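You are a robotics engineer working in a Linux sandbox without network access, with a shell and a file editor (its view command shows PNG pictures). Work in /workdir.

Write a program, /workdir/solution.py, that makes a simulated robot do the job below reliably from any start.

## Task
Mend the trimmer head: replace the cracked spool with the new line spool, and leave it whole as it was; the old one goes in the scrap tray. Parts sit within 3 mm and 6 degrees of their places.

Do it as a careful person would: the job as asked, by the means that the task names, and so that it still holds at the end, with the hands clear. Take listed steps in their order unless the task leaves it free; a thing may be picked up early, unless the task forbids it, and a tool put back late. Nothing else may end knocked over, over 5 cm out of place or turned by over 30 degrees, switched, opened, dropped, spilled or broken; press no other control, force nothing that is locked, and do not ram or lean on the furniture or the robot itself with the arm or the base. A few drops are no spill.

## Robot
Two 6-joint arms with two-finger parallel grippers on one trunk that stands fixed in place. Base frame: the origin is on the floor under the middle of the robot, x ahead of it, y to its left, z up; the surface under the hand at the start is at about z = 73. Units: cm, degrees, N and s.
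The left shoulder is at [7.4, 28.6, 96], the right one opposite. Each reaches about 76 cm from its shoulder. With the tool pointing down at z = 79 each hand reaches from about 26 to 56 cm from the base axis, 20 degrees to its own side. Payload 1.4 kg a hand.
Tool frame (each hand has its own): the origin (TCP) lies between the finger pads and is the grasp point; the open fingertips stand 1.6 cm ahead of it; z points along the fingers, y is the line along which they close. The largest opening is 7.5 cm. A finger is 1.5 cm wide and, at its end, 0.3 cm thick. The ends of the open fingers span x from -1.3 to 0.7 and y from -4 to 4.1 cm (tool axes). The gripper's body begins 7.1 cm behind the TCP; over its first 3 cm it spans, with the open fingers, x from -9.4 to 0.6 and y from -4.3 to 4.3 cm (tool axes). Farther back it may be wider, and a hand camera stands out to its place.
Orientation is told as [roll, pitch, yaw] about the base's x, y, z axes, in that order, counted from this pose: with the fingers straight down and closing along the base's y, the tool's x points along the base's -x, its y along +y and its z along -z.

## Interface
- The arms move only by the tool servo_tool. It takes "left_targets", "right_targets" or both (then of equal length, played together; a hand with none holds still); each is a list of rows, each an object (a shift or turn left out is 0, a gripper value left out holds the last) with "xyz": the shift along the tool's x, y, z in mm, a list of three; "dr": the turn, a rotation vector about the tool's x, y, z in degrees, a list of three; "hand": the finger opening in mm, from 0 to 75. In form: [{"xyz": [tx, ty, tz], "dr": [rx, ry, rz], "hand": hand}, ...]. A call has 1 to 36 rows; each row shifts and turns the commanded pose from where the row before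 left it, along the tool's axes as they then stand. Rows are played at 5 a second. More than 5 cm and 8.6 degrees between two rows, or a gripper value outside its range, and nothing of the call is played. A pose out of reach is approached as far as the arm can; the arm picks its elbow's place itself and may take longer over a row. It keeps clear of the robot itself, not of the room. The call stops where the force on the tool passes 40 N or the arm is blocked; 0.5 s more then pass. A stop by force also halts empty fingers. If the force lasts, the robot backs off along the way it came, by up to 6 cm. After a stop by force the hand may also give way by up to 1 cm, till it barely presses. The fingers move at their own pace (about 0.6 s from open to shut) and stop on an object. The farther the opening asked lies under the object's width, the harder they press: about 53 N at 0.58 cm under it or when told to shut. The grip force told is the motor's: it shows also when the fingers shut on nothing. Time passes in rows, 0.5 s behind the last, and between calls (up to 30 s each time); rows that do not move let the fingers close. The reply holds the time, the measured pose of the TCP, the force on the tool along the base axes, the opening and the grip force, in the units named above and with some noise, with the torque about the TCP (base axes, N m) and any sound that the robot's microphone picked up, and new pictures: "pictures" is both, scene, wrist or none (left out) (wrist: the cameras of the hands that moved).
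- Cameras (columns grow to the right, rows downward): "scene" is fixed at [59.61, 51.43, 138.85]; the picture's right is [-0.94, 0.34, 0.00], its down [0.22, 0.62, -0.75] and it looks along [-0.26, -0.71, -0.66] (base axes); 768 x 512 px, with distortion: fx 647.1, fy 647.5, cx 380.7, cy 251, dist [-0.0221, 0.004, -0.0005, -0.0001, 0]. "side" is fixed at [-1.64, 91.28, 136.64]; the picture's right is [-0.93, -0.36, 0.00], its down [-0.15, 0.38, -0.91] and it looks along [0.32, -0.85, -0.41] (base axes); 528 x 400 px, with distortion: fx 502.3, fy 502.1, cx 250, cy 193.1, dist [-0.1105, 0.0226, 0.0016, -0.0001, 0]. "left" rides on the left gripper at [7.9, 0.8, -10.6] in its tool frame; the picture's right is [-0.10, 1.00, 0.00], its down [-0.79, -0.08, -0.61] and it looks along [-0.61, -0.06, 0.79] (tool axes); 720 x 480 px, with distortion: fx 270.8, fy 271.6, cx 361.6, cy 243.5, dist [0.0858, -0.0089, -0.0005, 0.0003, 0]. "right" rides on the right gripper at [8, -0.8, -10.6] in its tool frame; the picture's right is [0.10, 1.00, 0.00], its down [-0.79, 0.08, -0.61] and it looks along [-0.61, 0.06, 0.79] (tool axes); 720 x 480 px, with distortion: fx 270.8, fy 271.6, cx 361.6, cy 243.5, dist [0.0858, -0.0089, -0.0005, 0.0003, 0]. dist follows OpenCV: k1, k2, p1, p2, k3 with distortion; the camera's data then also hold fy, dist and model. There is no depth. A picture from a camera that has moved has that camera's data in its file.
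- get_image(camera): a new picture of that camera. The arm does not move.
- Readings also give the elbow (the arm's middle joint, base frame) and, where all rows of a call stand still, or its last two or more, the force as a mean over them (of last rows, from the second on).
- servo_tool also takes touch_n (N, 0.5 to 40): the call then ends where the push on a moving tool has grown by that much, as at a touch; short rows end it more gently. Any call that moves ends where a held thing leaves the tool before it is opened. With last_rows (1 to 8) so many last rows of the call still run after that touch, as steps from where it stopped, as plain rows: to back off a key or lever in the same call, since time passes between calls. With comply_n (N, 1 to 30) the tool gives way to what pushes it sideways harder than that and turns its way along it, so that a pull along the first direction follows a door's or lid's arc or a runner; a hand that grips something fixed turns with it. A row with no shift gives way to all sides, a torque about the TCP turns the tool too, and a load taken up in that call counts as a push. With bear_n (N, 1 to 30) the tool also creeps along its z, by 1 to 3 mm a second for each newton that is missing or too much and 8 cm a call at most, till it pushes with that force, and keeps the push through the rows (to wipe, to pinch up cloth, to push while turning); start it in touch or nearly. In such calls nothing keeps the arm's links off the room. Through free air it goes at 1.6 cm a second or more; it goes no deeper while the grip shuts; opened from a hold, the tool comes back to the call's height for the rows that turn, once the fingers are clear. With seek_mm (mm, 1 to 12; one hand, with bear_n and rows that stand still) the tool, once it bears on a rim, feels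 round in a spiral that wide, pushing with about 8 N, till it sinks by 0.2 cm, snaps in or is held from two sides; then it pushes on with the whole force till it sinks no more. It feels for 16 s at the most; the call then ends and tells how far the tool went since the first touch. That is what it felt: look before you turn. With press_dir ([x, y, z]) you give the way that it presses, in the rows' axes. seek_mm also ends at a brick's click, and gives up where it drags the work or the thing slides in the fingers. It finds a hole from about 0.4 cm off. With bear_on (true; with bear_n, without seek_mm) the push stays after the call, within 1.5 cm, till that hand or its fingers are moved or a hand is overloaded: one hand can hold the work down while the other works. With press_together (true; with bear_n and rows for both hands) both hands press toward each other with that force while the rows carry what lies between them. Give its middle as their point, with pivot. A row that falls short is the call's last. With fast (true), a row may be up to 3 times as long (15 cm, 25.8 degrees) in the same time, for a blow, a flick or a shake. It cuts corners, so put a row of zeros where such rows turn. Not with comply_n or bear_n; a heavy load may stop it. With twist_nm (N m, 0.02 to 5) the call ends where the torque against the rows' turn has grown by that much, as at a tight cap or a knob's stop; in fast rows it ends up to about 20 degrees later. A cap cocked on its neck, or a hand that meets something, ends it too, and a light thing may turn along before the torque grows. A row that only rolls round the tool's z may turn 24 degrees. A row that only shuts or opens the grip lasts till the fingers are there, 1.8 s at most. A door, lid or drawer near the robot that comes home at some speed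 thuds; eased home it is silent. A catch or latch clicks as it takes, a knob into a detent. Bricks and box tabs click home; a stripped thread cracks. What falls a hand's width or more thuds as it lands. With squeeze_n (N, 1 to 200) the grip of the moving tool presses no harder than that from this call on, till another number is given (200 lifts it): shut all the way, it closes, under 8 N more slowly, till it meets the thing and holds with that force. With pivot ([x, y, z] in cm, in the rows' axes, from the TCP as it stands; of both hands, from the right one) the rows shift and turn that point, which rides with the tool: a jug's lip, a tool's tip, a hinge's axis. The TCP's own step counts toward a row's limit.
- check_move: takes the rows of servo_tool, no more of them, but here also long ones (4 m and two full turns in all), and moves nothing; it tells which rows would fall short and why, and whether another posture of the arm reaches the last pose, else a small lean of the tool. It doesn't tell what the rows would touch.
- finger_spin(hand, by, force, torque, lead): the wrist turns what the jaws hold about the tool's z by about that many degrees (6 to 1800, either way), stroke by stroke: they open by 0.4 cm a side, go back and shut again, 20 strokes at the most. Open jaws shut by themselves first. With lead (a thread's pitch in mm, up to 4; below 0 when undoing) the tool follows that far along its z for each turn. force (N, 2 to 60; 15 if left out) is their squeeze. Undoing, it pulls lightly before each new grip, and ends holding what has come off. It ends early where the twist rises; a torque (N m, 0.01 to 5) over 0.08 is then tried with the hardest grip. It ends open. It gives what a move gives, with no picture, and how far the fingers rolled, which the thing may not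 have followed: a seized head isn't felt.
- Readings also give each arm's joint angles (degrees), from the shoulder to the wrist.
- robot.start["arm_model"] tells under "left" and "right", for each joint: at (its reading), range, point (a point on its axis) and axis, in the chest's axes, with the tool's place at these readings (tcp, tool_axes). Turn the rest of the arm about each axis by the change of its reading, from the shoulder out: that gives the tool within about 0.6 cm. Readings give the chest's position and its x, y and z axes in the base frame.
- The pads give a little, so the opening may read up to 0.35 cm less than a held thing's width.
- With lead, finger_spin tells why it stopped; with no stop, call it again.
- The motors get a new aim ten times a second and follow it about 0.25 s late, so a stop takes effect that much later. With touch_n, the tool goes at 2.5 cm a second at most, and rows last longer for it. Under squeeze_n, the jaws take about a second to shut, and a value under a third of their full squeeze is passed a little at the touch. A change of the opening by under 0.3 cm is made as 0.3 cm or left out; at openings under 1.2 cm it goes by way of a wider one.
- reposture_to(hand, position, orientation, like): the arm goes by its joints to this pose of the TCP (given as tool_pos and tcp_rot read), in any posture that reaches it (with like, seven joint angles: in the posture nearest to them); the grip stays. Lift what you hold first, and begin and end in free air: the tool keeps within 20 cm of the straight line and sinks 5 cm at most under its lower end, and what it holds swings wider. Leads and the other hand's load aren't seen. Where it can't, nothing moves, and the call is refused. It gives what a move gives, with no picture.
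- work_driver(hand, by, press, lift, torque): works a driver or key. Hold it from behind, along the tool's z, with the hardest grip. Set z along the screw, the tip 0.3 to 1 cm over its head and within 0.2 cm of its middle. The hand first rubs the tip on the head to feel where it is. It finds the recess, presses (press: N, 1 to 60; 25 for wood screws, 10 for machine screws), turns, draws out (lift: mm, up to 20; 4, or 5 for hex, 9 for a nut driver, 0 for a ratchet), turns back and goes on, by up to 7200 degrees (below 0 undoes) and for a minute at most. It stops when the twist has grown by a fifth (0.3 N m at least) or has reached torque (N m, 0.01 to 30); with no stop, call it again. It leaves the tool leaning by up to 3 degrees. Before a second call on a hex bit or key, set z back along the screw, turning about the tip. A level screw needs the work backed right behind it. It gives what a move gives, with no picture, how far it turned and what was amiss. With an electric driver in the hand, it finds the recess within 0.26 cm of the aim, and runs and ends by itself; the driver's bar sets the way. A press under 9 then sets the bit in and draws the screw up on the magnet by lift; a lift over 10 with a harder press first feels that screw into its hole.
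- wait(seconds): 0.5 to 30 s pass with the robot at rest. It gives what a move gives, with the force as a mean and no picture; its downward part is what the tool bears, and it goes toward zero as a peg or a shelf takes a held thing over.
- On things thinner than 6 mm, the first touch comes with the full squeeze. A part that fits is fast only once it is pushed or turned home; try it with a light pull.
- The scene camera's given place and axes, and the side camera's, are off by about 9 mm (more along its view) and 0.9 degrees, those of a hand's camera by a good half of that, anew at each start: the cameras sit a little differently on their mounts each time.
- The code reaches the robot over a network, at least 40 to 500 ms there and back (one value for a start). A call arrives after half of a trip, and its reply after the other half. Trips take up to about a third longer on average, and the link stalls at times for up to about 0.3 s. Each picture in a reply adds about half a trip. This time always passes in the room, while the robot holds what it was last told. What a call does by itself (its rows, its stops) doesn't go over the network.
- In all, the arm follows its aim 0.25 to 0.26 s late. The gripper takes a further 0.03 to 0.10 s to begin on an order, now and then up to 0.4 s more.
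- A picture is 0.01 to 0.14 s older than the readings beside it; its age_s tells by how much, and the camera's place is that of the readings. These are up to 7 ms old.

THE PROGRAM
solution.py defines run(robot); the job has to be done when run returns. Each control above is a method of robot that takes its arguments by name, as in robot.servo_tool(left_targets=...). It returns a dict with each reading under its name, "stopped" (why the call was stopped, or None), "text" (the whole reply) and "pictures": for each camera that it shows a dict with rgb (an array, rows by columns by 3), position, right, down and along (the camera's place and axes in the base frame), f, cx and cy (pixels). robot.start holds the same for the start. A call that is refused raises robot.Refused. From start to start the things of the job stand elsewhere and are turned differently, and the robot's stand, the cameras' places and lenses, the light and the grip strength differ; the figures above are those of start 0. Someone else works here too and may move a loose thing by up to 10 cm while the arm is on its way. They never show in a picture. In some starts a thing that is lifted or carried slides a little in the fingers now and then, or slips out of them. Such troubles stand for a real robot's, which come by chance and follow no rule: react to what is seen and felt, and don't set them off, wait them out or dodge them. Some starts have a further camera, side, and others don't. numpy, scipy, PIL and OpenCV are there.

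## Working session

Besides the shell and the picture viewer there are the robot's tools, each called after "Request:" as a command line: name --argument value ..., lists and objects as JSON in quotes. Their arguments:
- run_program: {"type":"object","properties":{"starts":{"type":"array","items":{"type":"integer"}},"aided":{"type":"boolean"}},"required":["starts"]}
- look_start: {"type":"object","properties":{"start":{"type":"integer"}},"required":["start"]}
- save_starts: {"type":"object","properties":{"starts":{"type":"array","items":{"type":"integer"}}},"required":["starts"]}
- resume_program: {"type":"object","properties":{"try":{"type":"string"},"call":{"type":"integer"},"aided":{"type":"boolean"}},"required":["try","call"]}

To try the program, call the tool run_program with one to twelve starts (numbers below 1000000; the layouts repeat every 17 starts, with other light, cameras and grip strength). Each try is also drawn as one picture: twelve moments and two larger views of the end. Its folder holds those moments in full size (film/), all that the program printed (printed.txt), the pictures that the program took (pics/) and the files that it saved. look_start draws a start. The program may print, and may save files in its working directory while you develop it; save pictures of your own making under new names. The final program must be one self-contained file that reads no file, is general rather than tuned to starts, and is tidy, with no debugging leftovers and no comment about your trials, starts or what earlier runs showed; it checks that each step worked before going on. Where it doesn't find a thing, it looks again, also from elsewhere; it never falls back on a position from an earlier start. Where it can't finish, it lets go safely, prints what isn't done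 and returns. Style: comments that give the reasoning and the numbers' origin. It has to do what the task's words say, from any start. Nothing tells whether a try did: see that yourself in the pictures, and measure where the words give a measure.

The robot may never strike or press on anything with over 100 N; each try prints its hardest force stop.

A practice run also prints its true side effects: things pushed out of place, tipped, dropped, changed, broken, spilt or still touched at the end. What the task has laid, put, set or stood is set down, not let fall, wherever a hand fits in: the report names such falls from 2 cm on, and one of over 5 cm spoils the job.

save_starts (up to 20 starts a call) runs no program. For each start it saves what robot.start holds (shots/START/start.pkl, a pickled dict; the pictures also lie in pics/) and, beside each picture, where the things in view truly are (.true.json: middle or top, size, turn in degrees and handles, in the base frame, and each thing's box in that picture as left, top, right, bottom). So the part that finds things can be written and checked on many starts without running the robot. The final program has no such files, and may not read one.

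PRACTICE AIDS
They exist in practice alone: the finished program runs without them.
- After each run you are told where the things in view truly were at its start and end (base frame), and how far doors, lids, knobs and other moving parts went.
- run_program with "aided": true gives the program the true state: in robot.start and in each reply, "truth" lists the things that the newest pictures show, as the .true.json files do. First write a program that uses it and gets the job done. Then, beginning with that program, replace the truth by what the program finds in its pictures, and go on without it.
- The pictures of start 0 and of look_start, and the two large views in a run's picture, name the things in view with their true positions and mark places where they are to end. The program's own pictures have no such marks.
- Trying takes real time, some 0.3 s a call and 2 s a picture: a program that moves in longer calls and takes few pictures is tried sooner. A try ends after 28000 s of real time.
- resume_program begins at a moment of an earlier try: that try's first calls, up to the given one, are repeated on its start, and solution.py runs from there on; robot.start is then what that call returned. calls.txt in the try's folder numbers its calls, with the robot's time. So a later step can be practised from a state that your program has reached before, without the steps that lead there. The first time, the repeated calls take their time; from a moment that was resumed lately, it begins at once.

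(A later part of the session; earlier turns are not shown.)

View /tmp/m0.png

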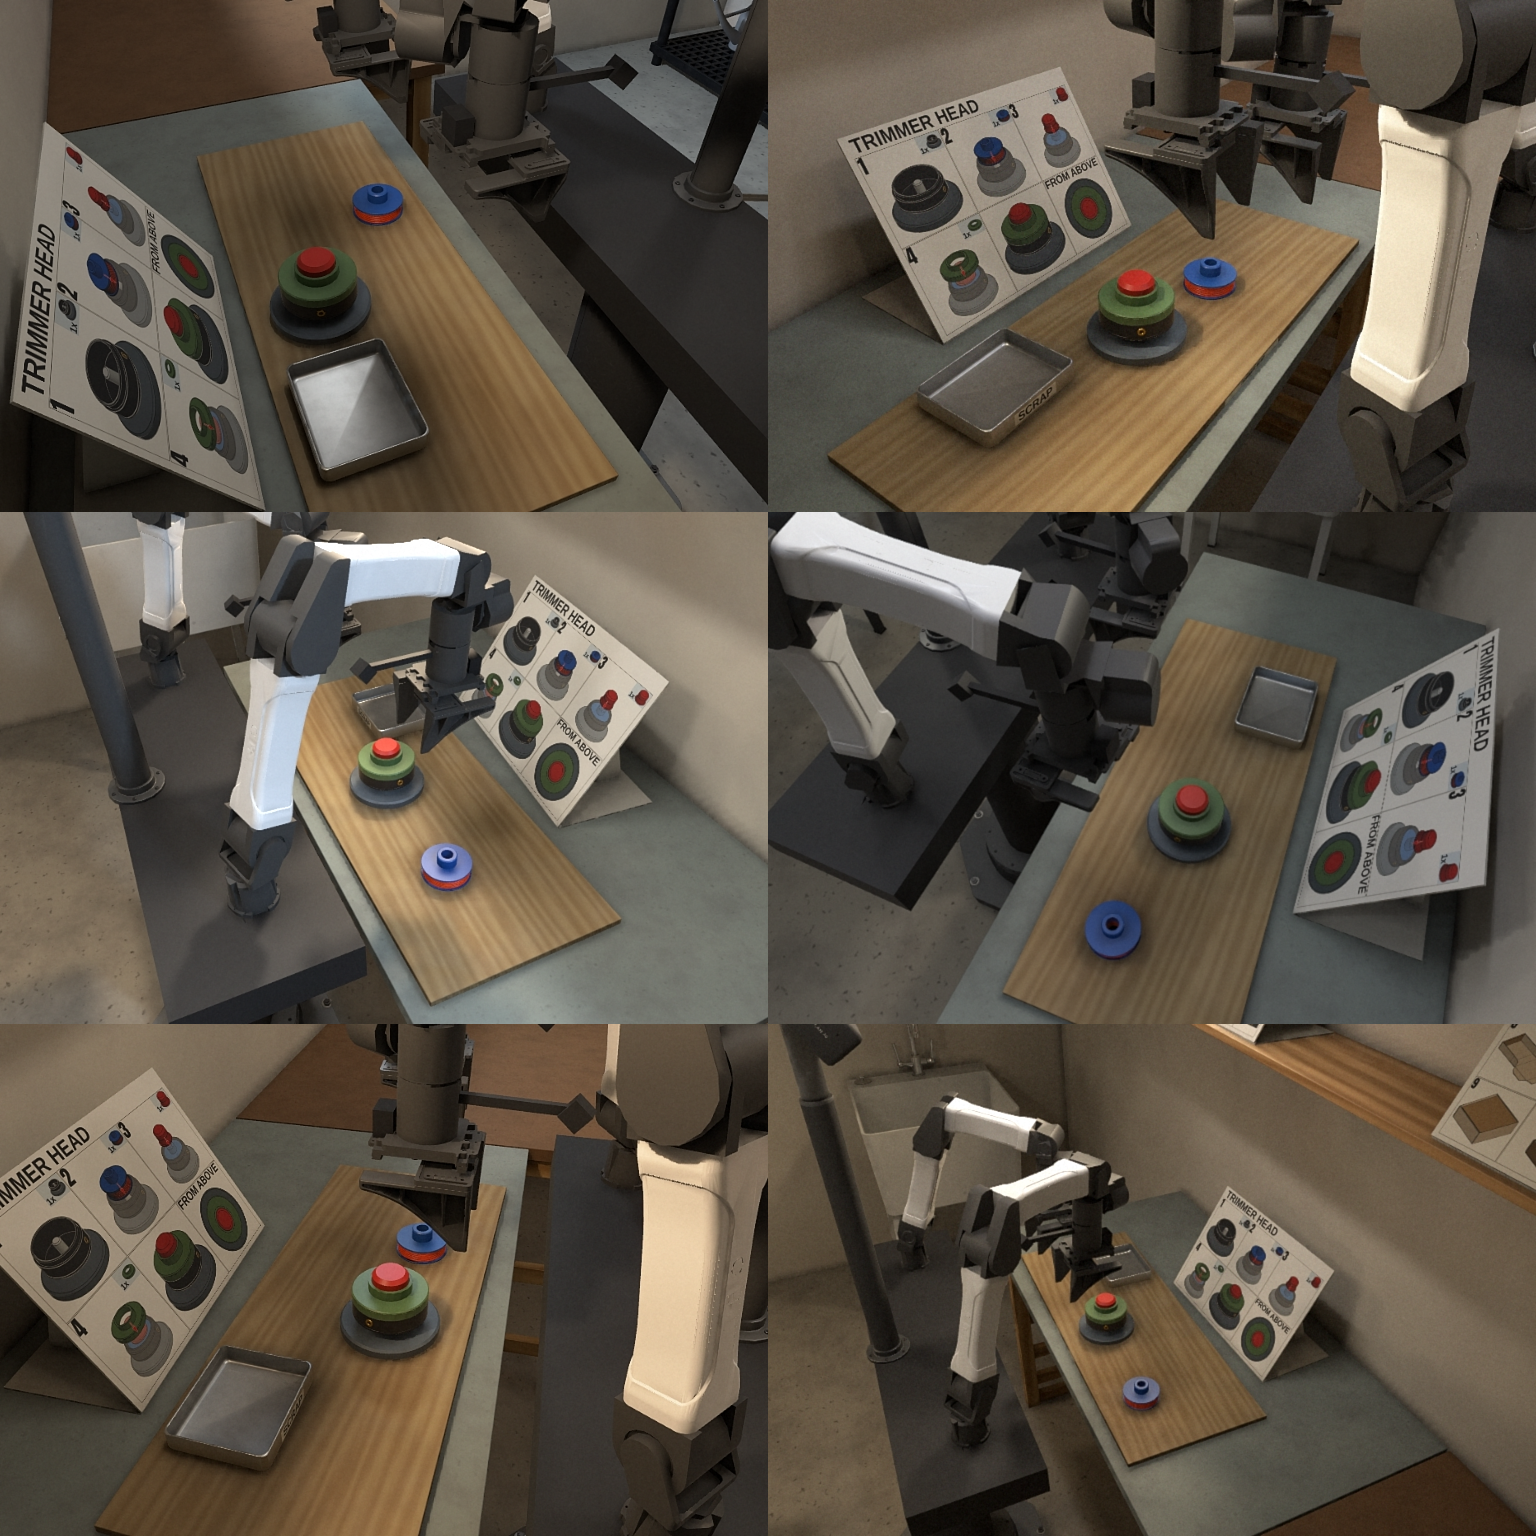

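View /tmp/m1.png

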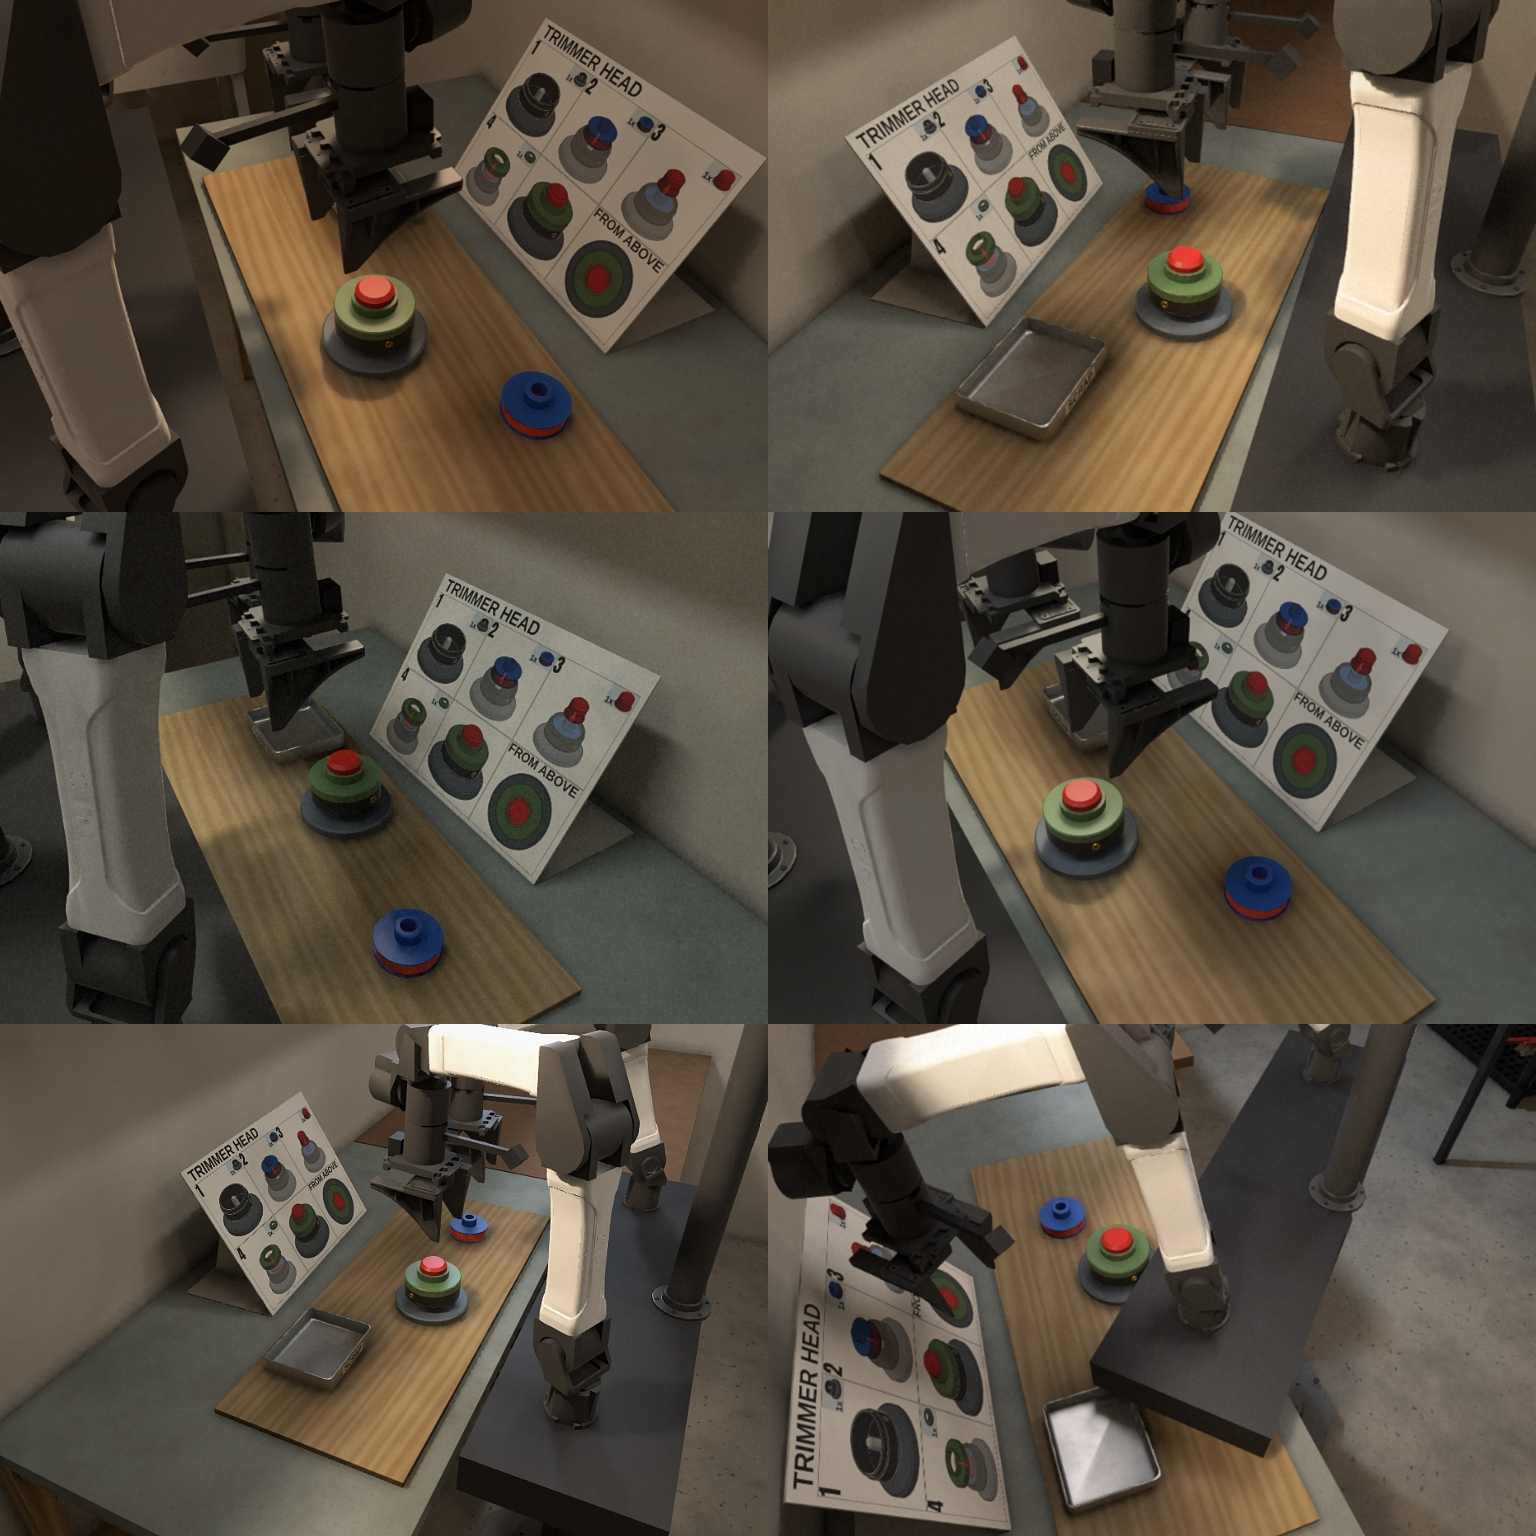

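View /tmp/m2.png

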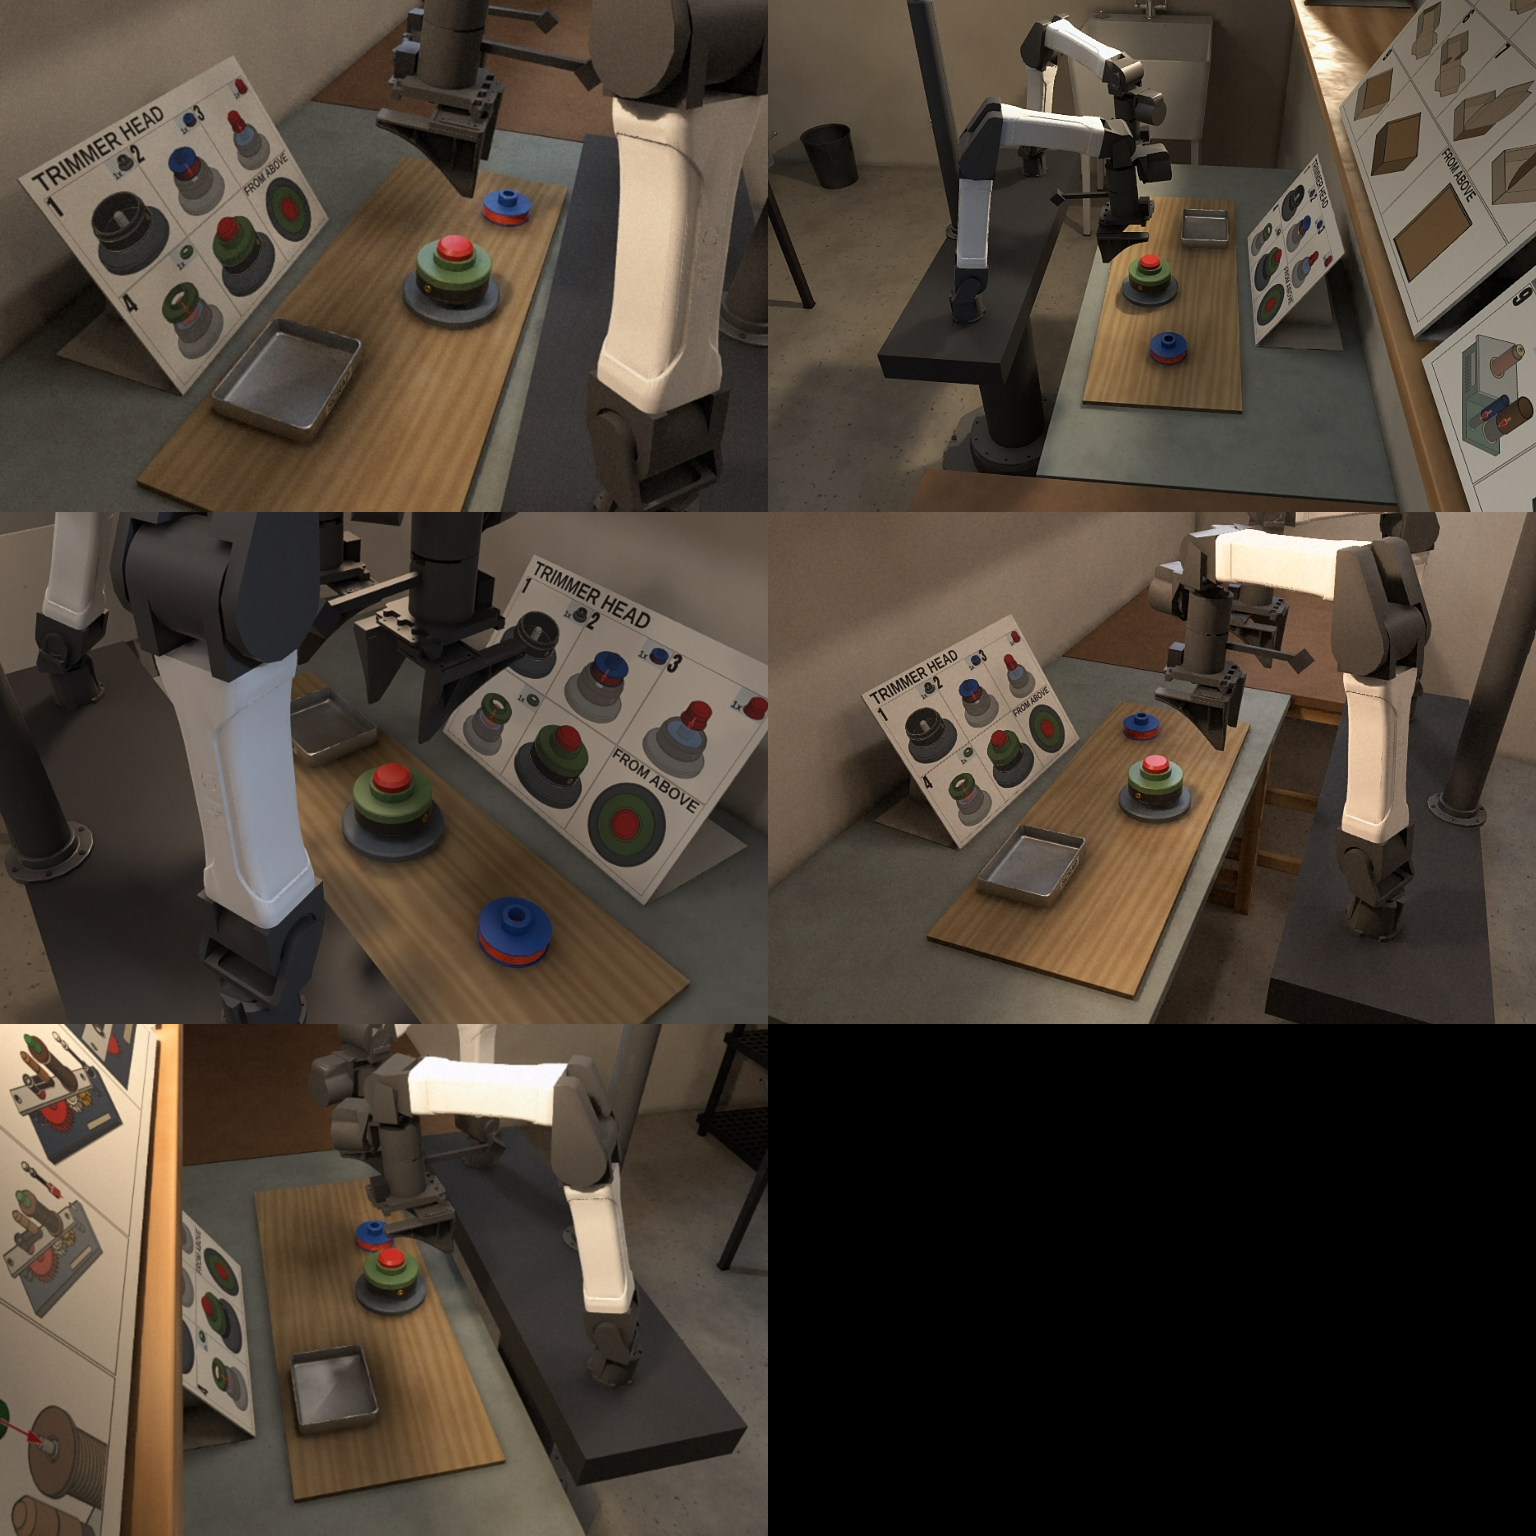

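```bash
cd /workdir; python3 -c "
import json,pickle,glob
for i in range(17):
    T={}
    for f in glob.glob(f'shots/{i}/pics/*.true.json'):
        for t in json.load(open(f))['things']:
            if 'centre' in t: T[t['name']]=t
    d=pickle.load(open(f'shots/{i}/start.pkl','rb'))
    print(i, *[(k.split()[-1],T[k]['centre'],T[k]['yaw']) for k in ['trimmer head','new line spool','scrap tray','trimmer head board']], [k for k in T if k not in ['trimmer head','new line spool','scrap tray','trimmer head board','bump knob','head cover']])
    print('    ',[T[k]['size'] for k in ['trimmer head','new line spool','bump knob','head cover','scrap tray']],T['head cover']['yaw'],T['bump knob']['yaw'])
    print('    ',d['left_tool_pos'],d['left_tcp_rot'],d['right_tool_pos'],d['right_tcp_rot'],d['chest position'],d['chest axes'][0],list(d['pictures']), d['pictures']['right']['f'],d['pictures']['right']['rgb'].shape)
"
python3 -c "
import cv2
im=cv2.imread('/workdir/shots/14/pics/000_scene.png')[30:410,430:768]
cv2.imwrite('/tmp/a.png',cv2.resize(im,None,fx=3.5,fy=3.5,interpolation=cv2.INTER_CUBIC))
"
```

```text
0 ('head', [47.6, -8.9, 77.4], -103.0) ('spool', [33.1, -26.4, 76.2], -163.0) ('tray', [48.5, 8.5, 75.6], -89.0) ('board', [41.5, -13.6, 73.6], -89.0) []
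     [[13.6, 13.6, 6.4], [8.0, 8.0, 4.1], [5.6, 5.6, 3.6], [10.2, 10.2, 2.7], [15.0, 12.5, 2.8]] -103.0 -103.0
     [27.24, 3.35, 97.31] [0.0, -0.4, -0.2] [30.77, -24.8, 97.28] [0.3, -0.2, 0.4] [-0.0, -0.01, 96.0] [1.0, 0.0004, 0.0] ['scene', 'right', 'left', 'side'] 270.8 (480, 720, 3)
1 ('head', [44.9, 8.3, 77.4], -49.0) ('spool', [42.5, -7.9, 76.2], 105.0) ('tray', [52.9, 26.9, 75.6], -92.0) ('board', [44.8, 5.1, 73.6], -92.0) []
     [[13.6, 13.6, 6.4], [8.0, 8.0, 4.1], [5.6, 5.6, 3.6], [10.2, 10.2, 2.7], [15.0, 12.5, 2.8]] -49.0 -49.0
     [28.06, 18.27, 102.9] [0.1, -0.2, -0.3] [27.02, -4.74, 97.32] [0.0, -0.3, 0.2] [0.0, 0.02, 95.98] [1.0, 0.0, 0.0] ['scene', 'right', 'left', 'side'] 270.8 (480, 720, 3)
2 ('head', [36.8, -5.1, 77.4], -87.0) ('spool', [36.4, -28.3, 76.2], 142.0) ('tray', [47.0, 14.4, 75.6], -90.0) ('board', [39.5, -7.6, 73.6], -90.0) ['trimmer head leaflet']
     [[13.6, 13.6, 6.4], [8.0, 8.0, 4.1], [5.6, 5.6, 3.6], [10.2, 10.2, 2.7], [15.0, 12.5, 2.8]] -87.0 -87.0
     [26.45, 6.77, 97.3] [0.4, 0.1, -0.3] [34.58, -19.39, 97.32] [-0.1, -0.5, 0.3] [0.01, -0.0, 96.0] [1.0, 0.0, 0.0] ['scene', 'right', 'left', 'side'] 270.8 (480, 720, 3)
3 ('head', [47.0, -13.2, 77.4], -93.0) ('spool', [42.9, -33.8, 76.2], 79.0) ('tray', [53.8, 15.3, 75.6], -88.0) ('board', [46.9, -6.8, 73.6], -88.0) []
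     [[13.6, 13.6, 6.4], [8.0, 8.0, 4.1], [5.6, 5.6, 3.6], [10.2, 10.2, 2.7], [15.0, 12.5, 2.8]] -93.0 -93.0
     [27.26, 2.79, 97.3] [0.0, -0.3, -0.2] [31.39, -23.91, 97.31] [0.3, -0.1, 0.3] [0.0, 0.01, 95.99] [1.0, 0.0004, 0.0] ['scene', 'right', 'left', 'side'] 270.8 (480, 720, 3)
4 ('head', [35.9, -2.2, 77.4], -109.0) ('spool', [34.9, -21.1, 76.2], -143.0) ('tray', [49.3, 16.6, 75.6], -92.0) ('board', [41.0, -5.0, 73.6], -92.0) []
     [[13.6, 13.6, 6.4], [8.0, 8.0, 4.1], [5.6, 5.6, 3.6], [10.2, 10.2, 2.7], [15.0, 12.5, 2.8]] -109.0 -109.0
     [26.21, 8.0, 99.69] [0.1, -0.3, -0.3] [29.76, -15.06, 100.63] [0.4, 0.0, 0.2] [-0.01, 0.0, 95.98] [1.0, 0.0, 0.0] ['scene', 'right', 'left', 'side'] 270.8 (480, 720, 3)
5 ('head', [44.9, 0.2, 77.4], -113.0) ('spool', [42.9, -24.6, 76.2], -166.0) ('tray', [57.9, 21.6, 75.6], -91.0) ('board', [49.9, -0.2, 73.6], -91.0) []
     [[13.6, 13.6, 6.4], [8.0, 8.0, 4.1], [5.6, 5.6, 3.6], [10.2, 10.2, 2.7], [15.0, 12.5, 2.8]] -113.0 -113.0
     [31.8, 10.06, 97.33] [-0.5, -0.1, -0.3] [30.74, -13.22, 101.36] [0.5, -0.2, 0.1] [0.0, 0.02, 95.98] [1.0, 0.0, 0.0] ['scene', 'right', 'left', 'side'] 270.8 (480, 720, 3)
6 ('head', [36.3, -6.5, 77.4], -91.0) ('spool', [49.7, -23.8, 76.2], -162.0) ('tray', [46.2, 20.7, 75.6], -88.0) ('board', [39.5, -1.6, 73.6], -88.0) ['trimmer head leaflet']
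     [[13.6, 13.6, 6.4], [8.0, 8.0, 4.1], [5.6, 5.6, 3.6], [10.2, 10.2, 2.7], [15.0, 12.5, 2.8]] -91.0 -91.0
     [31.43, 11.65, 97.29] [0.2, -0.3, -0.2] [28.02, -17.94, 103.19] [0.0, 0.4, 0.2] [0.01, -0.01, 96.0] [1.0, 0.0, 0.0] ['scene', 'right', 'left', 'side'] 270.8 (480, 720, 3)
7 ('head', [31.7, 6.4, 77.4], -102.0) ('spool', [43.5, -19.7, 76.2], -106.0) ('tray', [44.1, 25.9, 75.6], -93.0) ('board', [35.4, 4.3, 73.6], -93.0) ['trimmer head leaflet']
     [[13.6, 13.6, 6.4], [8.0, 8.0, 4.1], [5.6, 5.6, 3.6], [10.2, 10.2, 2.7], [15.0, 12.5, 2.8]] -102.0 -102.0
     [29.28, 16.0, 101.66] [-0.3, 0.1, -0.2] [31.54, -10.97, 97.37] [0.4, -0.1, 0.2] [0.0, -0.01, 96.02] [1.0, 0.0, 0.0] ['scene', 'right', 'left', 'side'] 270.8 (480, 720, 3)
8 ('head', [39.2, 2.1, 77.4], -68.0) ('spool', [34.2, -23.8, 76.2], 89.0) ('tray', [40.3, 24.4, 75.6], -91.0) ('board', [32.5, 2.5, 73.6], -91.0) ['trimmer head leaflet']
     [[13.6, 13.6, 6.4], [8.0, 8.0, 4.1], [5.6, 5.6, 3.6], [10.2, 10.2, 2.7], [15.0, 12.5, 2.8]] -68.0 -68.0
     [30.96, 12.5, 97.31] [-0.4, -0.1, -0.3] [26.46, -7.25, 101.04] [0.1, -0.4, 0.3] [0.0, 0.01, 95.99] [1.0, 0.0, 0.0] ['scene', 'right', 'left', 'side'] 270.8 (480, 720, 3)
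9 ('head', [31.1, -6.8, 77.4], -102.0) ('spool', [44.6, -25.4, 76.2], 129.0) ('tray', [44.6, 15.6, 75.6], -91.0) ('board', [36.8, -6.3, 73.6], -91.0) ['trimmer head leaflet']
     [[13.6, 13.6, 6.4], [8.0, 8.0, 4.1], [5.6, 5.6, 3.6], [10.2, 10.2, 2.7], [15.0, 12.5, 2.8]] -102.0 -102.0
     [26.92, 5.32, 97.31] [0.0, -0.4, -0.2] [28.74, -16.96, 100.68] [0.5, -0.1, 0.3] [0.0, -0.0, 96.01] [1.0, 0.0, 0.0] ['scene', 'right', 'left', 'side'] 270.8 (480, 720, 3)
10 ('head', [36.1, 2.9, 77.4], -115.0) ('spool', [38.5, -23.6, 76.2], -153.0) ('tray', [47.8, 23.6, 75.6], -90.0) ('board', [40.3, 1.6, 73.6], -90.0) ['trimmer head leaflet']
     [[13.6, 13.6, 6.4], [8.0, 8.0, 4.1], [5.6, 5.6, 3.6], [10.2, 10.2, 2.7], [15.0, 12.5, 2.8]] -115.0 -115.0
     [28.82, 17.11, 101.63] [0.2, -0.3, -0.2] [31.84, -10.44, 97.31] [-0.1, -0.4, 0.4] [0.01, -0.01, 95.99] [1.0, 0.0004, 0.0] ['scene', 'right', 'left', 'side'] 270.8 (480, 720, 3)
11 ('head', [23.7, 21.3, 77.4], -34.0) ('spool', [38.0, 15.3, 76.2], -60.0) ('tray', [12.5, 49.0, 75.6], -46.0) ('board', [22.2, 28.1, 73.6], -46.0) ['trimmer head leaflet']
     [[13.6, 13.6, 6.4], [8.0, 8.0, 4.1], [5.6, 5.6, 3.6], [10.2, 10.2, 2.7], [15.0, 12.5, 2.8]] -34.0 -35.0
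     [30.04, 45.94, 97.28] [-0.1, -0.3, 0.4] [27.41, 0.38, 97.35] [-0.1, -0.5, 0.3] [-0.0, 0.01, 96.01] [1.0, 0.0, 0.0] ['scene', 'right', 'left', 'side'] 270.8 (480, 720, 3)
12 ('head', [29.5, -6.5, 77.4], -117.0) ('spool', [26.3, -31.5, 76.2], -179.0) ('tray', [43.2, 15.9, 75.6], -92.0) ('board', [34.9, -5.7, 73.6], -92.0) ['trimmer head leaflet']
     [[13.6, 13.6, 6.4], [8.0, 8.0, 4.1], [5.6, 5.6, 3.6], [10.2, 10.2, 2.7], [15.0, 12.5, 2.8]] -117.0 -117.0
     [26.63, 5.64, 101.04] [-0.2, 0.2, -0.4] [32.86, -21.75, 97.31] [0.4, 0.1, 0.3] [-0.0, 0.01, 95.99] [1.0, 0.0, 0.0] ['scene', 'right', 'left', 'side'] 270.8 (480, 720, 3)
13 ('head', [41.2, -4.7, 77.4], -111.0) ('spool', [47.2, -25.5, 76.2], 30.0) ('tray', [53.8, 21.4, 75.6], -89.0) ('board', [46.5, -0.6, 73.6], -89.0) []
     [[13.6, 13.6, 6.4], [8.0, 8.0, 4.1], [5.6, 5.6, 3.6], [10.2, 10.2, 2.7], [15.0, 12.5, 2.8]] -111.0 -111.0
     [30.74, 13.16, 97.3] [0.2, -0.1, -0.3] [34.11, -19.63, 97.34] [0.2, 0.4, 0.2] [-0.0, 0.01, 95.97] [1.0, 0.0, 0.0] ['scene', 'right', 'left', 'side'] 270.8 (480, 720, 3)
14 ('head', [34.3, -7.4, 77.4], -71.0) ('spool', [35.2, -29.9, 76.2], 24.0) ('tray', [37.1, 17.0, 75.6], -89.0) ('board', [30.1, -5.1, 73.6], -89.0) ['trimmer head leaflet']
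     [[13.6, 13.6, 6.4], [8.0, 8.0, 4.1], [5.6, 5.6, 3.6], [10.2, 10.2, 2.7], [15.0, 12.5, 2.8]] -71.0 -71.0
     [27.16, 3.81, 99.4] [-0.1, -0.4, -0.3] [27.51, -18.92, 102.09] [0.3, 0.0, 0.2] [0.0, -0.01, 96.01] [1.0, 0.0, 0.0] ['scene', 'right', 'left', 'side'] 270.8 (480, 720, 3)
15 ('head', [45.8, 0.3, 77.4], -107.0) ('spool', [57.9, -24.2, 76.2], -37.0) ('tray', [57.5, 25.4, 75.6], -88.0) ('board', [50.7, 3.2, 73.6], -88.0) []
     [[13.6, 13.6, 6.4], [8.0, 8.0, 4.1], [5.6, 5.6, 3.6], [10.2, 10.2, 2.7], [15.0, 12.5, 2.8]] -107.0 -107.0
     [30.03, 14.88, 101.13] [0.1, -0.3, -0.3] [29.63, -15.39, 101.35] [0.3, 0.0, 0.3] [0.0, 0.02, 96.01] [1.0, 0.0, 0.0] ['scene', 'right', 'left', 'side'] 270.8 (480, 720, 3)
16 ('head', [30.8, -5.9, 77.4], -83.0) ('spool', [30.4, -22.3, 76.2], -163.0) ('tray', [45.7, 15.9, 75.6], -90.0) ('board', [38.1, -6.1, 73.6], -90.0) ['trimmer head leaflet']
     [[13.6, 13.6, 6.4], [8.0, 8.0, 4.1], [5.6, 5.6, 3.6], [10.2, 10.2, 2.7], [15.0, 12.5, 2.8]] -83.0 -83.0
     [26.32, 7.45, 100.32] [-0.4, 0.1, -0.3] [29.46, -15.64, 97.32] [0.4, 0.0, 0.3] [-0.0, 0.01, 95.99] [1.0, 0.0004, 0.0] ['scene', 'right', 'left', 'side'] 270.8 (480, 720, 3)
```

View /tmp/a.png

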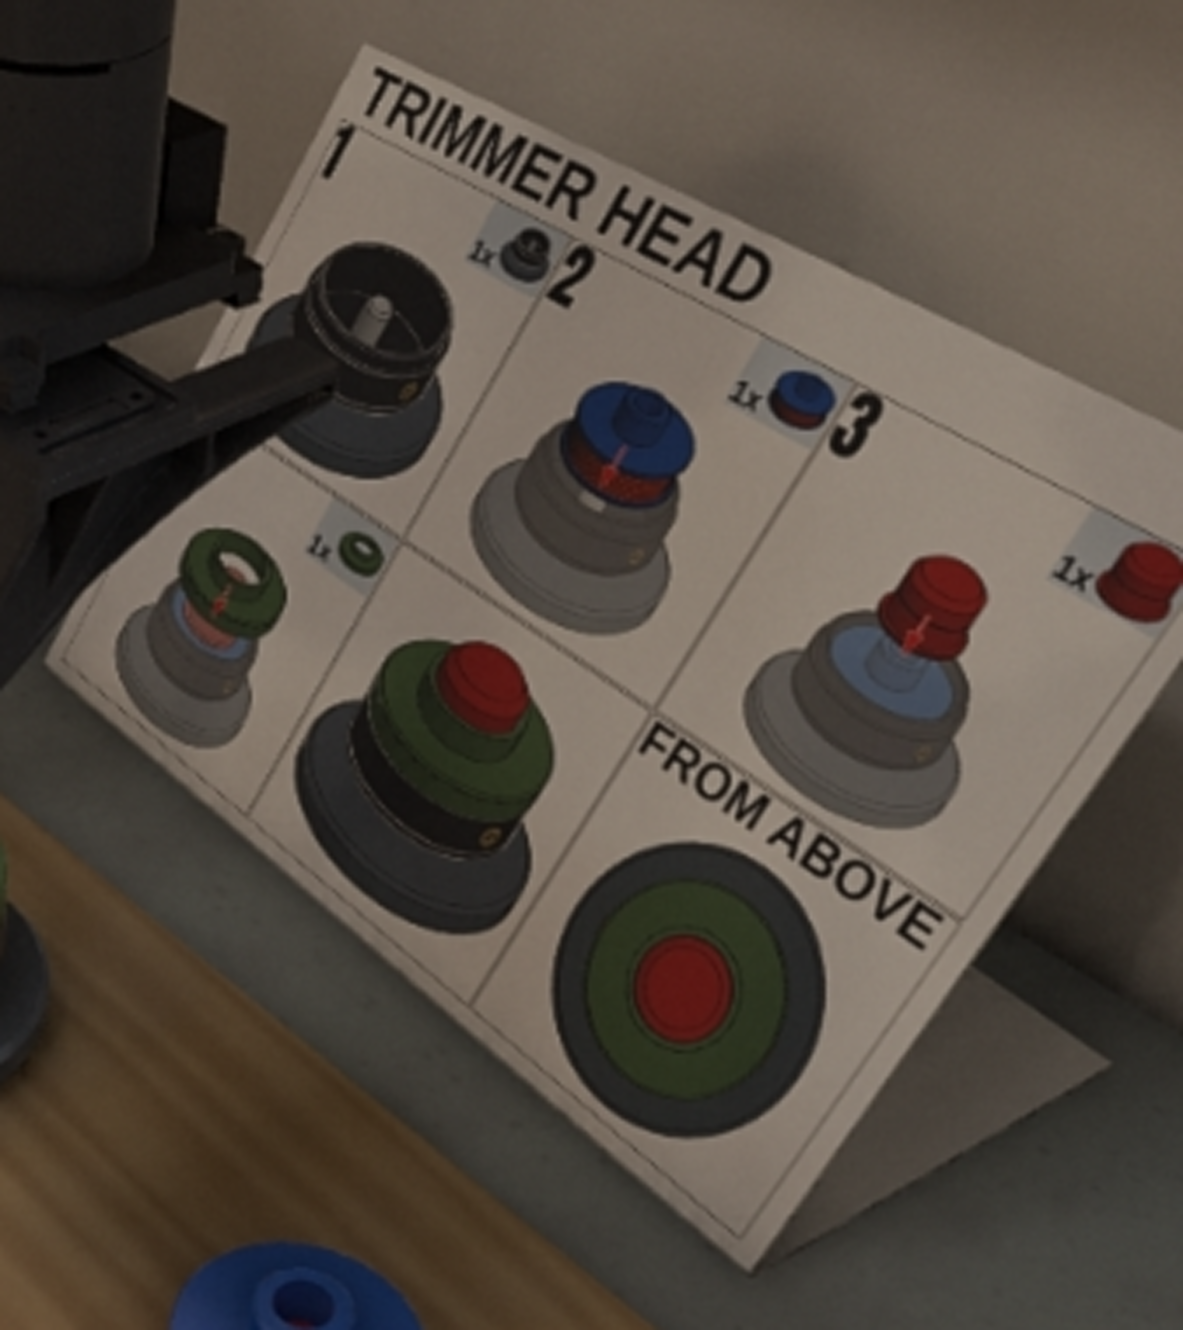

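```bash
mkdir -p /workdir/dev; cd /workdir/dev; cat > u.py <<'E'
import numpy as np, cv2, json, pickle, glob
def truth(i):
    T={}
    for f in glob.glob(f'/workdir/shots/{i}/pics/*.true.json'):
        for t in json.load(open(f))['things']:
            if 'centre' in t: T[t['name']]=t
    return T
def start(i): return pickle.load(open(f'/workdir/shots/{i}/start.pkl','rb'))
def proj(p,X):
    R=np.array([p['right'],p['down'],p['along']]); c=(np.asarray(X,float)-p['position'])@R.T
    x,y=c[...,0]/c[...,2],c[...,1]/c[...,2]; k1,k2,p1,p2,k3=p['dist']; r=x*x+y*y; g=1+k1*r+k2*r*r+k3*r**3
    return np.stack([p['f']*(x*g+2*p1*x*y+p2*(r+2*x*x))+p['cx'],p['fy']*(y*g+p1*(r+2*y*y)+2*p2*x*y)+p['cy']],-1)
def circ(c,r,z,n=90):
    a=np.linspace(0,2*np.pi,n); return np.stack([c[0]+r*np.cos(a),c[1]+r*np.sin(a),z+0*a],-1)
def rect(t,z):
    a=np.radians(t['yaw']); u=np.array([np.cos(a),np.sin(a),0])*t['size'][0]/2; v=np.array([-np.sin(a),np.cos(a),0])*t['size'][1]/2
    c=np.array([*t['centre'][:2],z]); P=[c+u+v,c+u-v,c-u-v,c-u+v,c+u+v]
    return np.vstack([np.linspace(P[k],P[k+1],40) for k in range(4)])
def draw(im,p,X,col=(0,255,255),s=1):
    R=np.array([p['right'],p['down'],p['along']]); c=(X-p['position'])@R.T
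    ok=(c[:,2]>1)&(np.hypot(c[:,0],c[:,1])<2*c[:,2])
    for q in (proj(p,X[ok])+.5)*s-.5: cv2.circle(im,(int(round(q[0])),int(round(q[1]))),0,col,-1)
E
python3 -c "
from u import *
out=[]
for i in [2,7,11]:
    d=start(i);T=truth(i);row=[]
    for c in ['left','right']:
        p=d['pictures'][c];im=p['rgb'][...,::-1].copy()
        draw(im,p,circ(T['trimmer head']['centre'],6.8,75));draw(im,p,circ(T['trimmer head']['centre'],5.1,81));draw(im,p,circ(T['new line spool']['centre'],4,76.7))
        draw(im,p,rect(T['scrap tray'],77));draw(im,p,rect(T['trimmer head board'],74.2))
        row.append(im)
    out.append(np.hstack(row))
cv2.imwrite('/tmp/a.png',np.vstack(out))
for i in range(17):
    d=start(i)
    for c in ['left','right']:
        p=d['pictures'][c]; A=np.array(d['arm_model'][c]['tool_axes']); 
        from scipy.spatial.transform import Rotation as Ro
        R=Ro.from_euler('xyz',d[c+'_tcp_rot'],degrees=True).as_matrix()@np.diag([-1,1,-1])
        if i<4: print(i,c,(R.T@(p['position']-d[c+'_tool_pos'])).round(2),(R.T@p['along']).round(3),p['f'],p['cx'],p['cy'],p['dist'])
"
```

```text
0 left [  7.96   0.81 -10.65] [-0.611 -0.059  0.79 ] 270.8 361.6 243.5 [ 0.0858 -0.0089 -0.0005  0.0003  0.    ]
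0 right [  7.9   -0.81 -10.62] [-0.611  0.061  0.79 ] 270.8 361.6 243.5 [ 0.0858 -0.0089 -0.0005  0.0003  0.    ]
1 left [  7.47   0.75 -10.12] [-0.609 -0.059  0.791] 270.8 361.6 243.5 [ 0.0858 -0.0089 -0.0005  0.0003  0.    ]
1 right [  7.97  -0.88 -10.6 ] [-0.609  0.061  0.791] 270.8 361.6 243.5 [ 0.0858 -0.0089 -0.0005  0.0003  0.    ]
2 left [  7.92   0.76 -10.66] [-0.61  -0.062  0.79 ] 270.8 361.6 243.5 [ 0.0858 -0.0089 -0.0005  0.0003  0.    ]
2 right [  7.98  -0.85 -10.59] [-0.61   0.058  0.791] 270.8 361.6 243.5 [ 0.0858 -0.0089 -0.0005  0.0003  0.    ]
3 left [  7.96   0.76 -10.66] [-0.609 -0.059  0.791] 270.8 361.6 243.5 [ 0.0858 -0.0089 -0.0005  0.0003  0.    ]
3 right [  7.99  -0.7  -10.63] [-0.609  0.06   0.791] 270.8 361.6 243.5 [ 0.0858 -0.0089 -0.0005  0.0003  0.    ]
```

View /tmp/a.png

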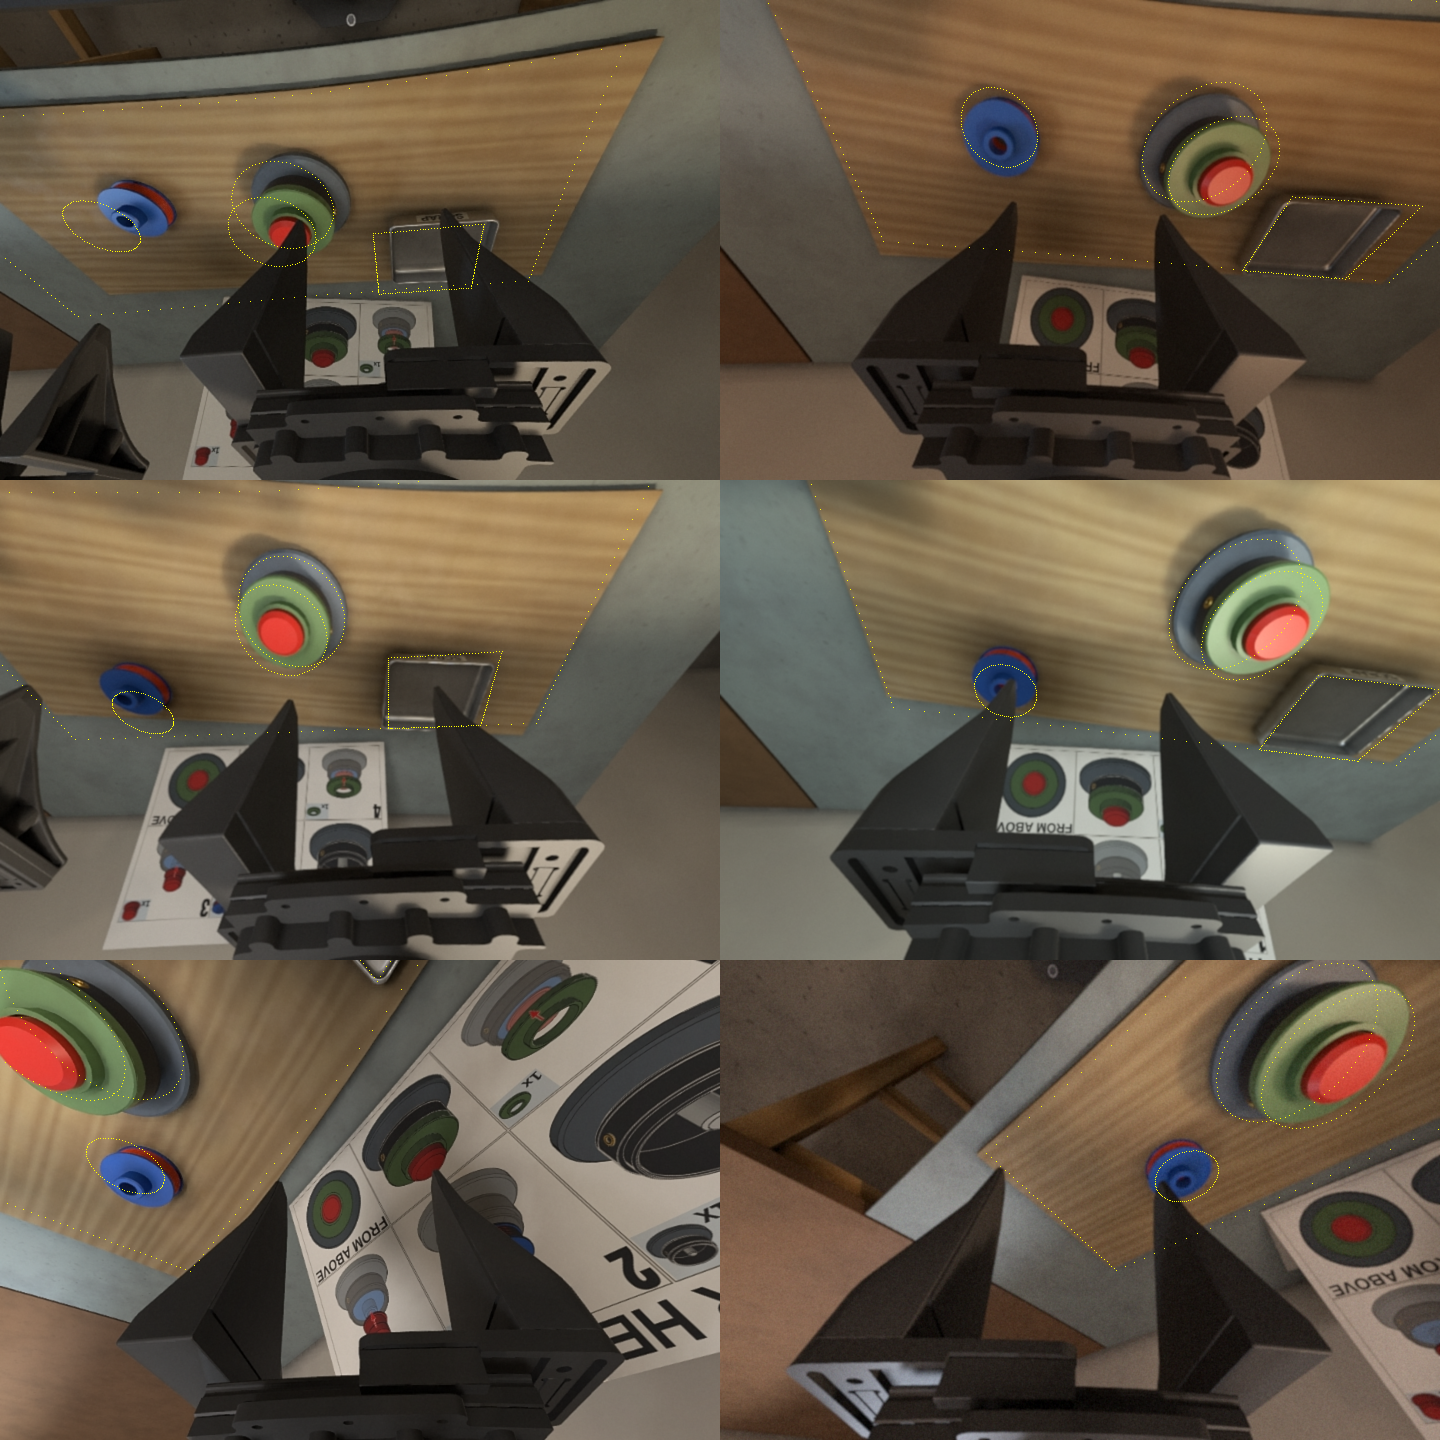

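```bash
cd /workdir/dev; cat > ex.py <<'E'
import numpy as np, pickle
from scipy.spatial.transform import Rotation as Ro
D=np.diag([-1.,1,-1])
def rot(rpy): return Ro.from_euler('xyz',rpy,degrees=True).as_matrix()@D
def rpy(R): return Ro.from_matrix(R@D).as_euler('xyz',degrees=True)
class X:
    def __init__(s,robot):
        s.r=robot; s.o=robot.start; s.log=[('start',robot.start)]; s.T={}; s.up(s.o)
        s.cmd={h:s.pose(h) for h in ('left','right')}
    def up(s,o):
        for t in o.get('truth',[]) or []:
            if 'centre' in t: s.T[t['name']]=t
    def pose(s,h): return np.array(s.o[h+'_tool_pos']),rot(s.o[h+'_tcp_rot'])
    def rows(s,p0,R0,p,R,step=3.,n=None):
        w=Ro.from_matrix(R0.T@R).as_rotvec(); n=n or int(max(1,np.ceil(np.linalg.norm(p-p0)/step),np.ceil(np.degrees(np.linalg.norm(w))/7)))
        return [dict(xyz=list(10*(R0@Ro.from_rotvec(w*k/n).as_matrix()).T@(p-p0)/n),dr=list(np.degrees(w)/n)) for k in range(n)]
    def call(s,h,rows,tag='',**k):
        o=s.r.servo_tool(**{h+'_targets':rows},**k); s.o=o; s.up(o); s.log.append((tag,o))
        p,R=s.pose(h)
        print(tag,h,'t',o['clock'],'pos',p,'rot',o[h+'_tcp_rot'],'cmd-pos',(s.cmd[h][0]-p).round(2),'F',o[h+'_contact_force'],'op',o[h+'_opening'],o[h+'_finger_force'],o['stopped'])
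        extra=[l for l in o['text'].split('\n') if not l.startswith(('left_','right_','chest','clock'))]
        if extra: print('   ',extra)
        return o
    def go(s,h,p,a=(0,0,0),tag='',step=3.,hand=None,still=0,**k):
        p=np.array(p,float);R=rot(a); rows=s.rows(*s.cmd[h],p,R,step)+[{} for _ in range(still)]
        if hand is not None: rows[0]['hand']=hand
        s.cmd[h]=(p,R); return s.call(h,rows,tag,**k)
    def fix(s,h,p,a=(0,0,0),tag='',n=2,**k):
        for i in range(n):
            q,Q=s.pose(h); cp,cR=s.cmd[h]
            o=s.go(h,cp+np.array(p)-q,rpy(rot(a)@Q.T@cR),tag+'.fix',**(k if i==n-1 else {}))
        return o
    def grip(s,h,w,tag='',**k): return s.call(h,[{'hand':w},{},{}],tag,**k)
    def pic(s,c,tag):
        o=s.r.get_image(camera=c); s.up(o); s.log.append((tag,o)); return o
    def save(s): pickle.dump(s.log,open('log.pkl','wb'))
E
cat > e1.py <<'E'
def run(robot):
    x=X(robot); H=np.array(x.T['trimmer head']['centre']); S=np.array(x.T['new line spool']['centre'])
    h='right'
    x.go('left',[30,25,100],tag='park')
    for w in (50,25,0,75): x.grip(h,w,f'g{w}',pictures='wrist')
    x.go(h,[H[0],H[1],96],tag='a',pictures='wrist')
    x.call(h,[{},{},{}],'still')
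    x.call(h,[{},{},{}],'still')
    x.fix(h,[H[0],H[1],96],tag='a',n=3,pictures='wrist')
    for i,(d,a) in enumerate([((0,0,90),(0,0,0)),((3,0,88),(0,0,0)),((0,0,87),(0,0,0)),((0,0,90),(0,0,30)),((0,0,90),(0,0,60)),((0,0,90),(0,0,90)),((0,0,90),(0,0,-30)),((0,0,90),(0,0,0)),((0,0,90),(10,0,0)),((0,0,90),(0,10,0)),((0,0,90),(0,-10,0)),((0,-8,90),(0,0,0)),((-5,0,90),(0,0,0))]):
        x.go(h,[H[0]+d[0],H[1]+d[1],d[2]],a,tag=f'b{i}',pictures='wrist',still=1)
    for i,(d,a) in enumerate([((0,0,90),(0,0,0)),((0,0,82),(0,0,0)),((3,0,82),(0,0,0)),((-4,0,80),(0,-25,0))]):
        x.go(h,[S[0]+d[0],S[1]+d[1],d[2]],a,tag=f's{i}',pictures='wrist',still=1)
    x.go(h,[S[0],S[1],92],tag='up')
    # small steps
    for d in [(.1,0,0)]*5+[(-.1,0,0)]*8+[(0,.1,0)]*5+[(0,-.1,0)]*8+[(0,0,.1)]*5+[(0,0,-.1)]*8:
        x.go(h,x.cmd[h][0]+d,tag=str(d))
    print(x.o['text']); print(x.o.keys())
    print(robot.check_move(right_targets=[{'xyz':[-300,0,0]}]))
    x.save()
E
cat ex.py e1.py > ../solution.py
```

```text
(no output)
```

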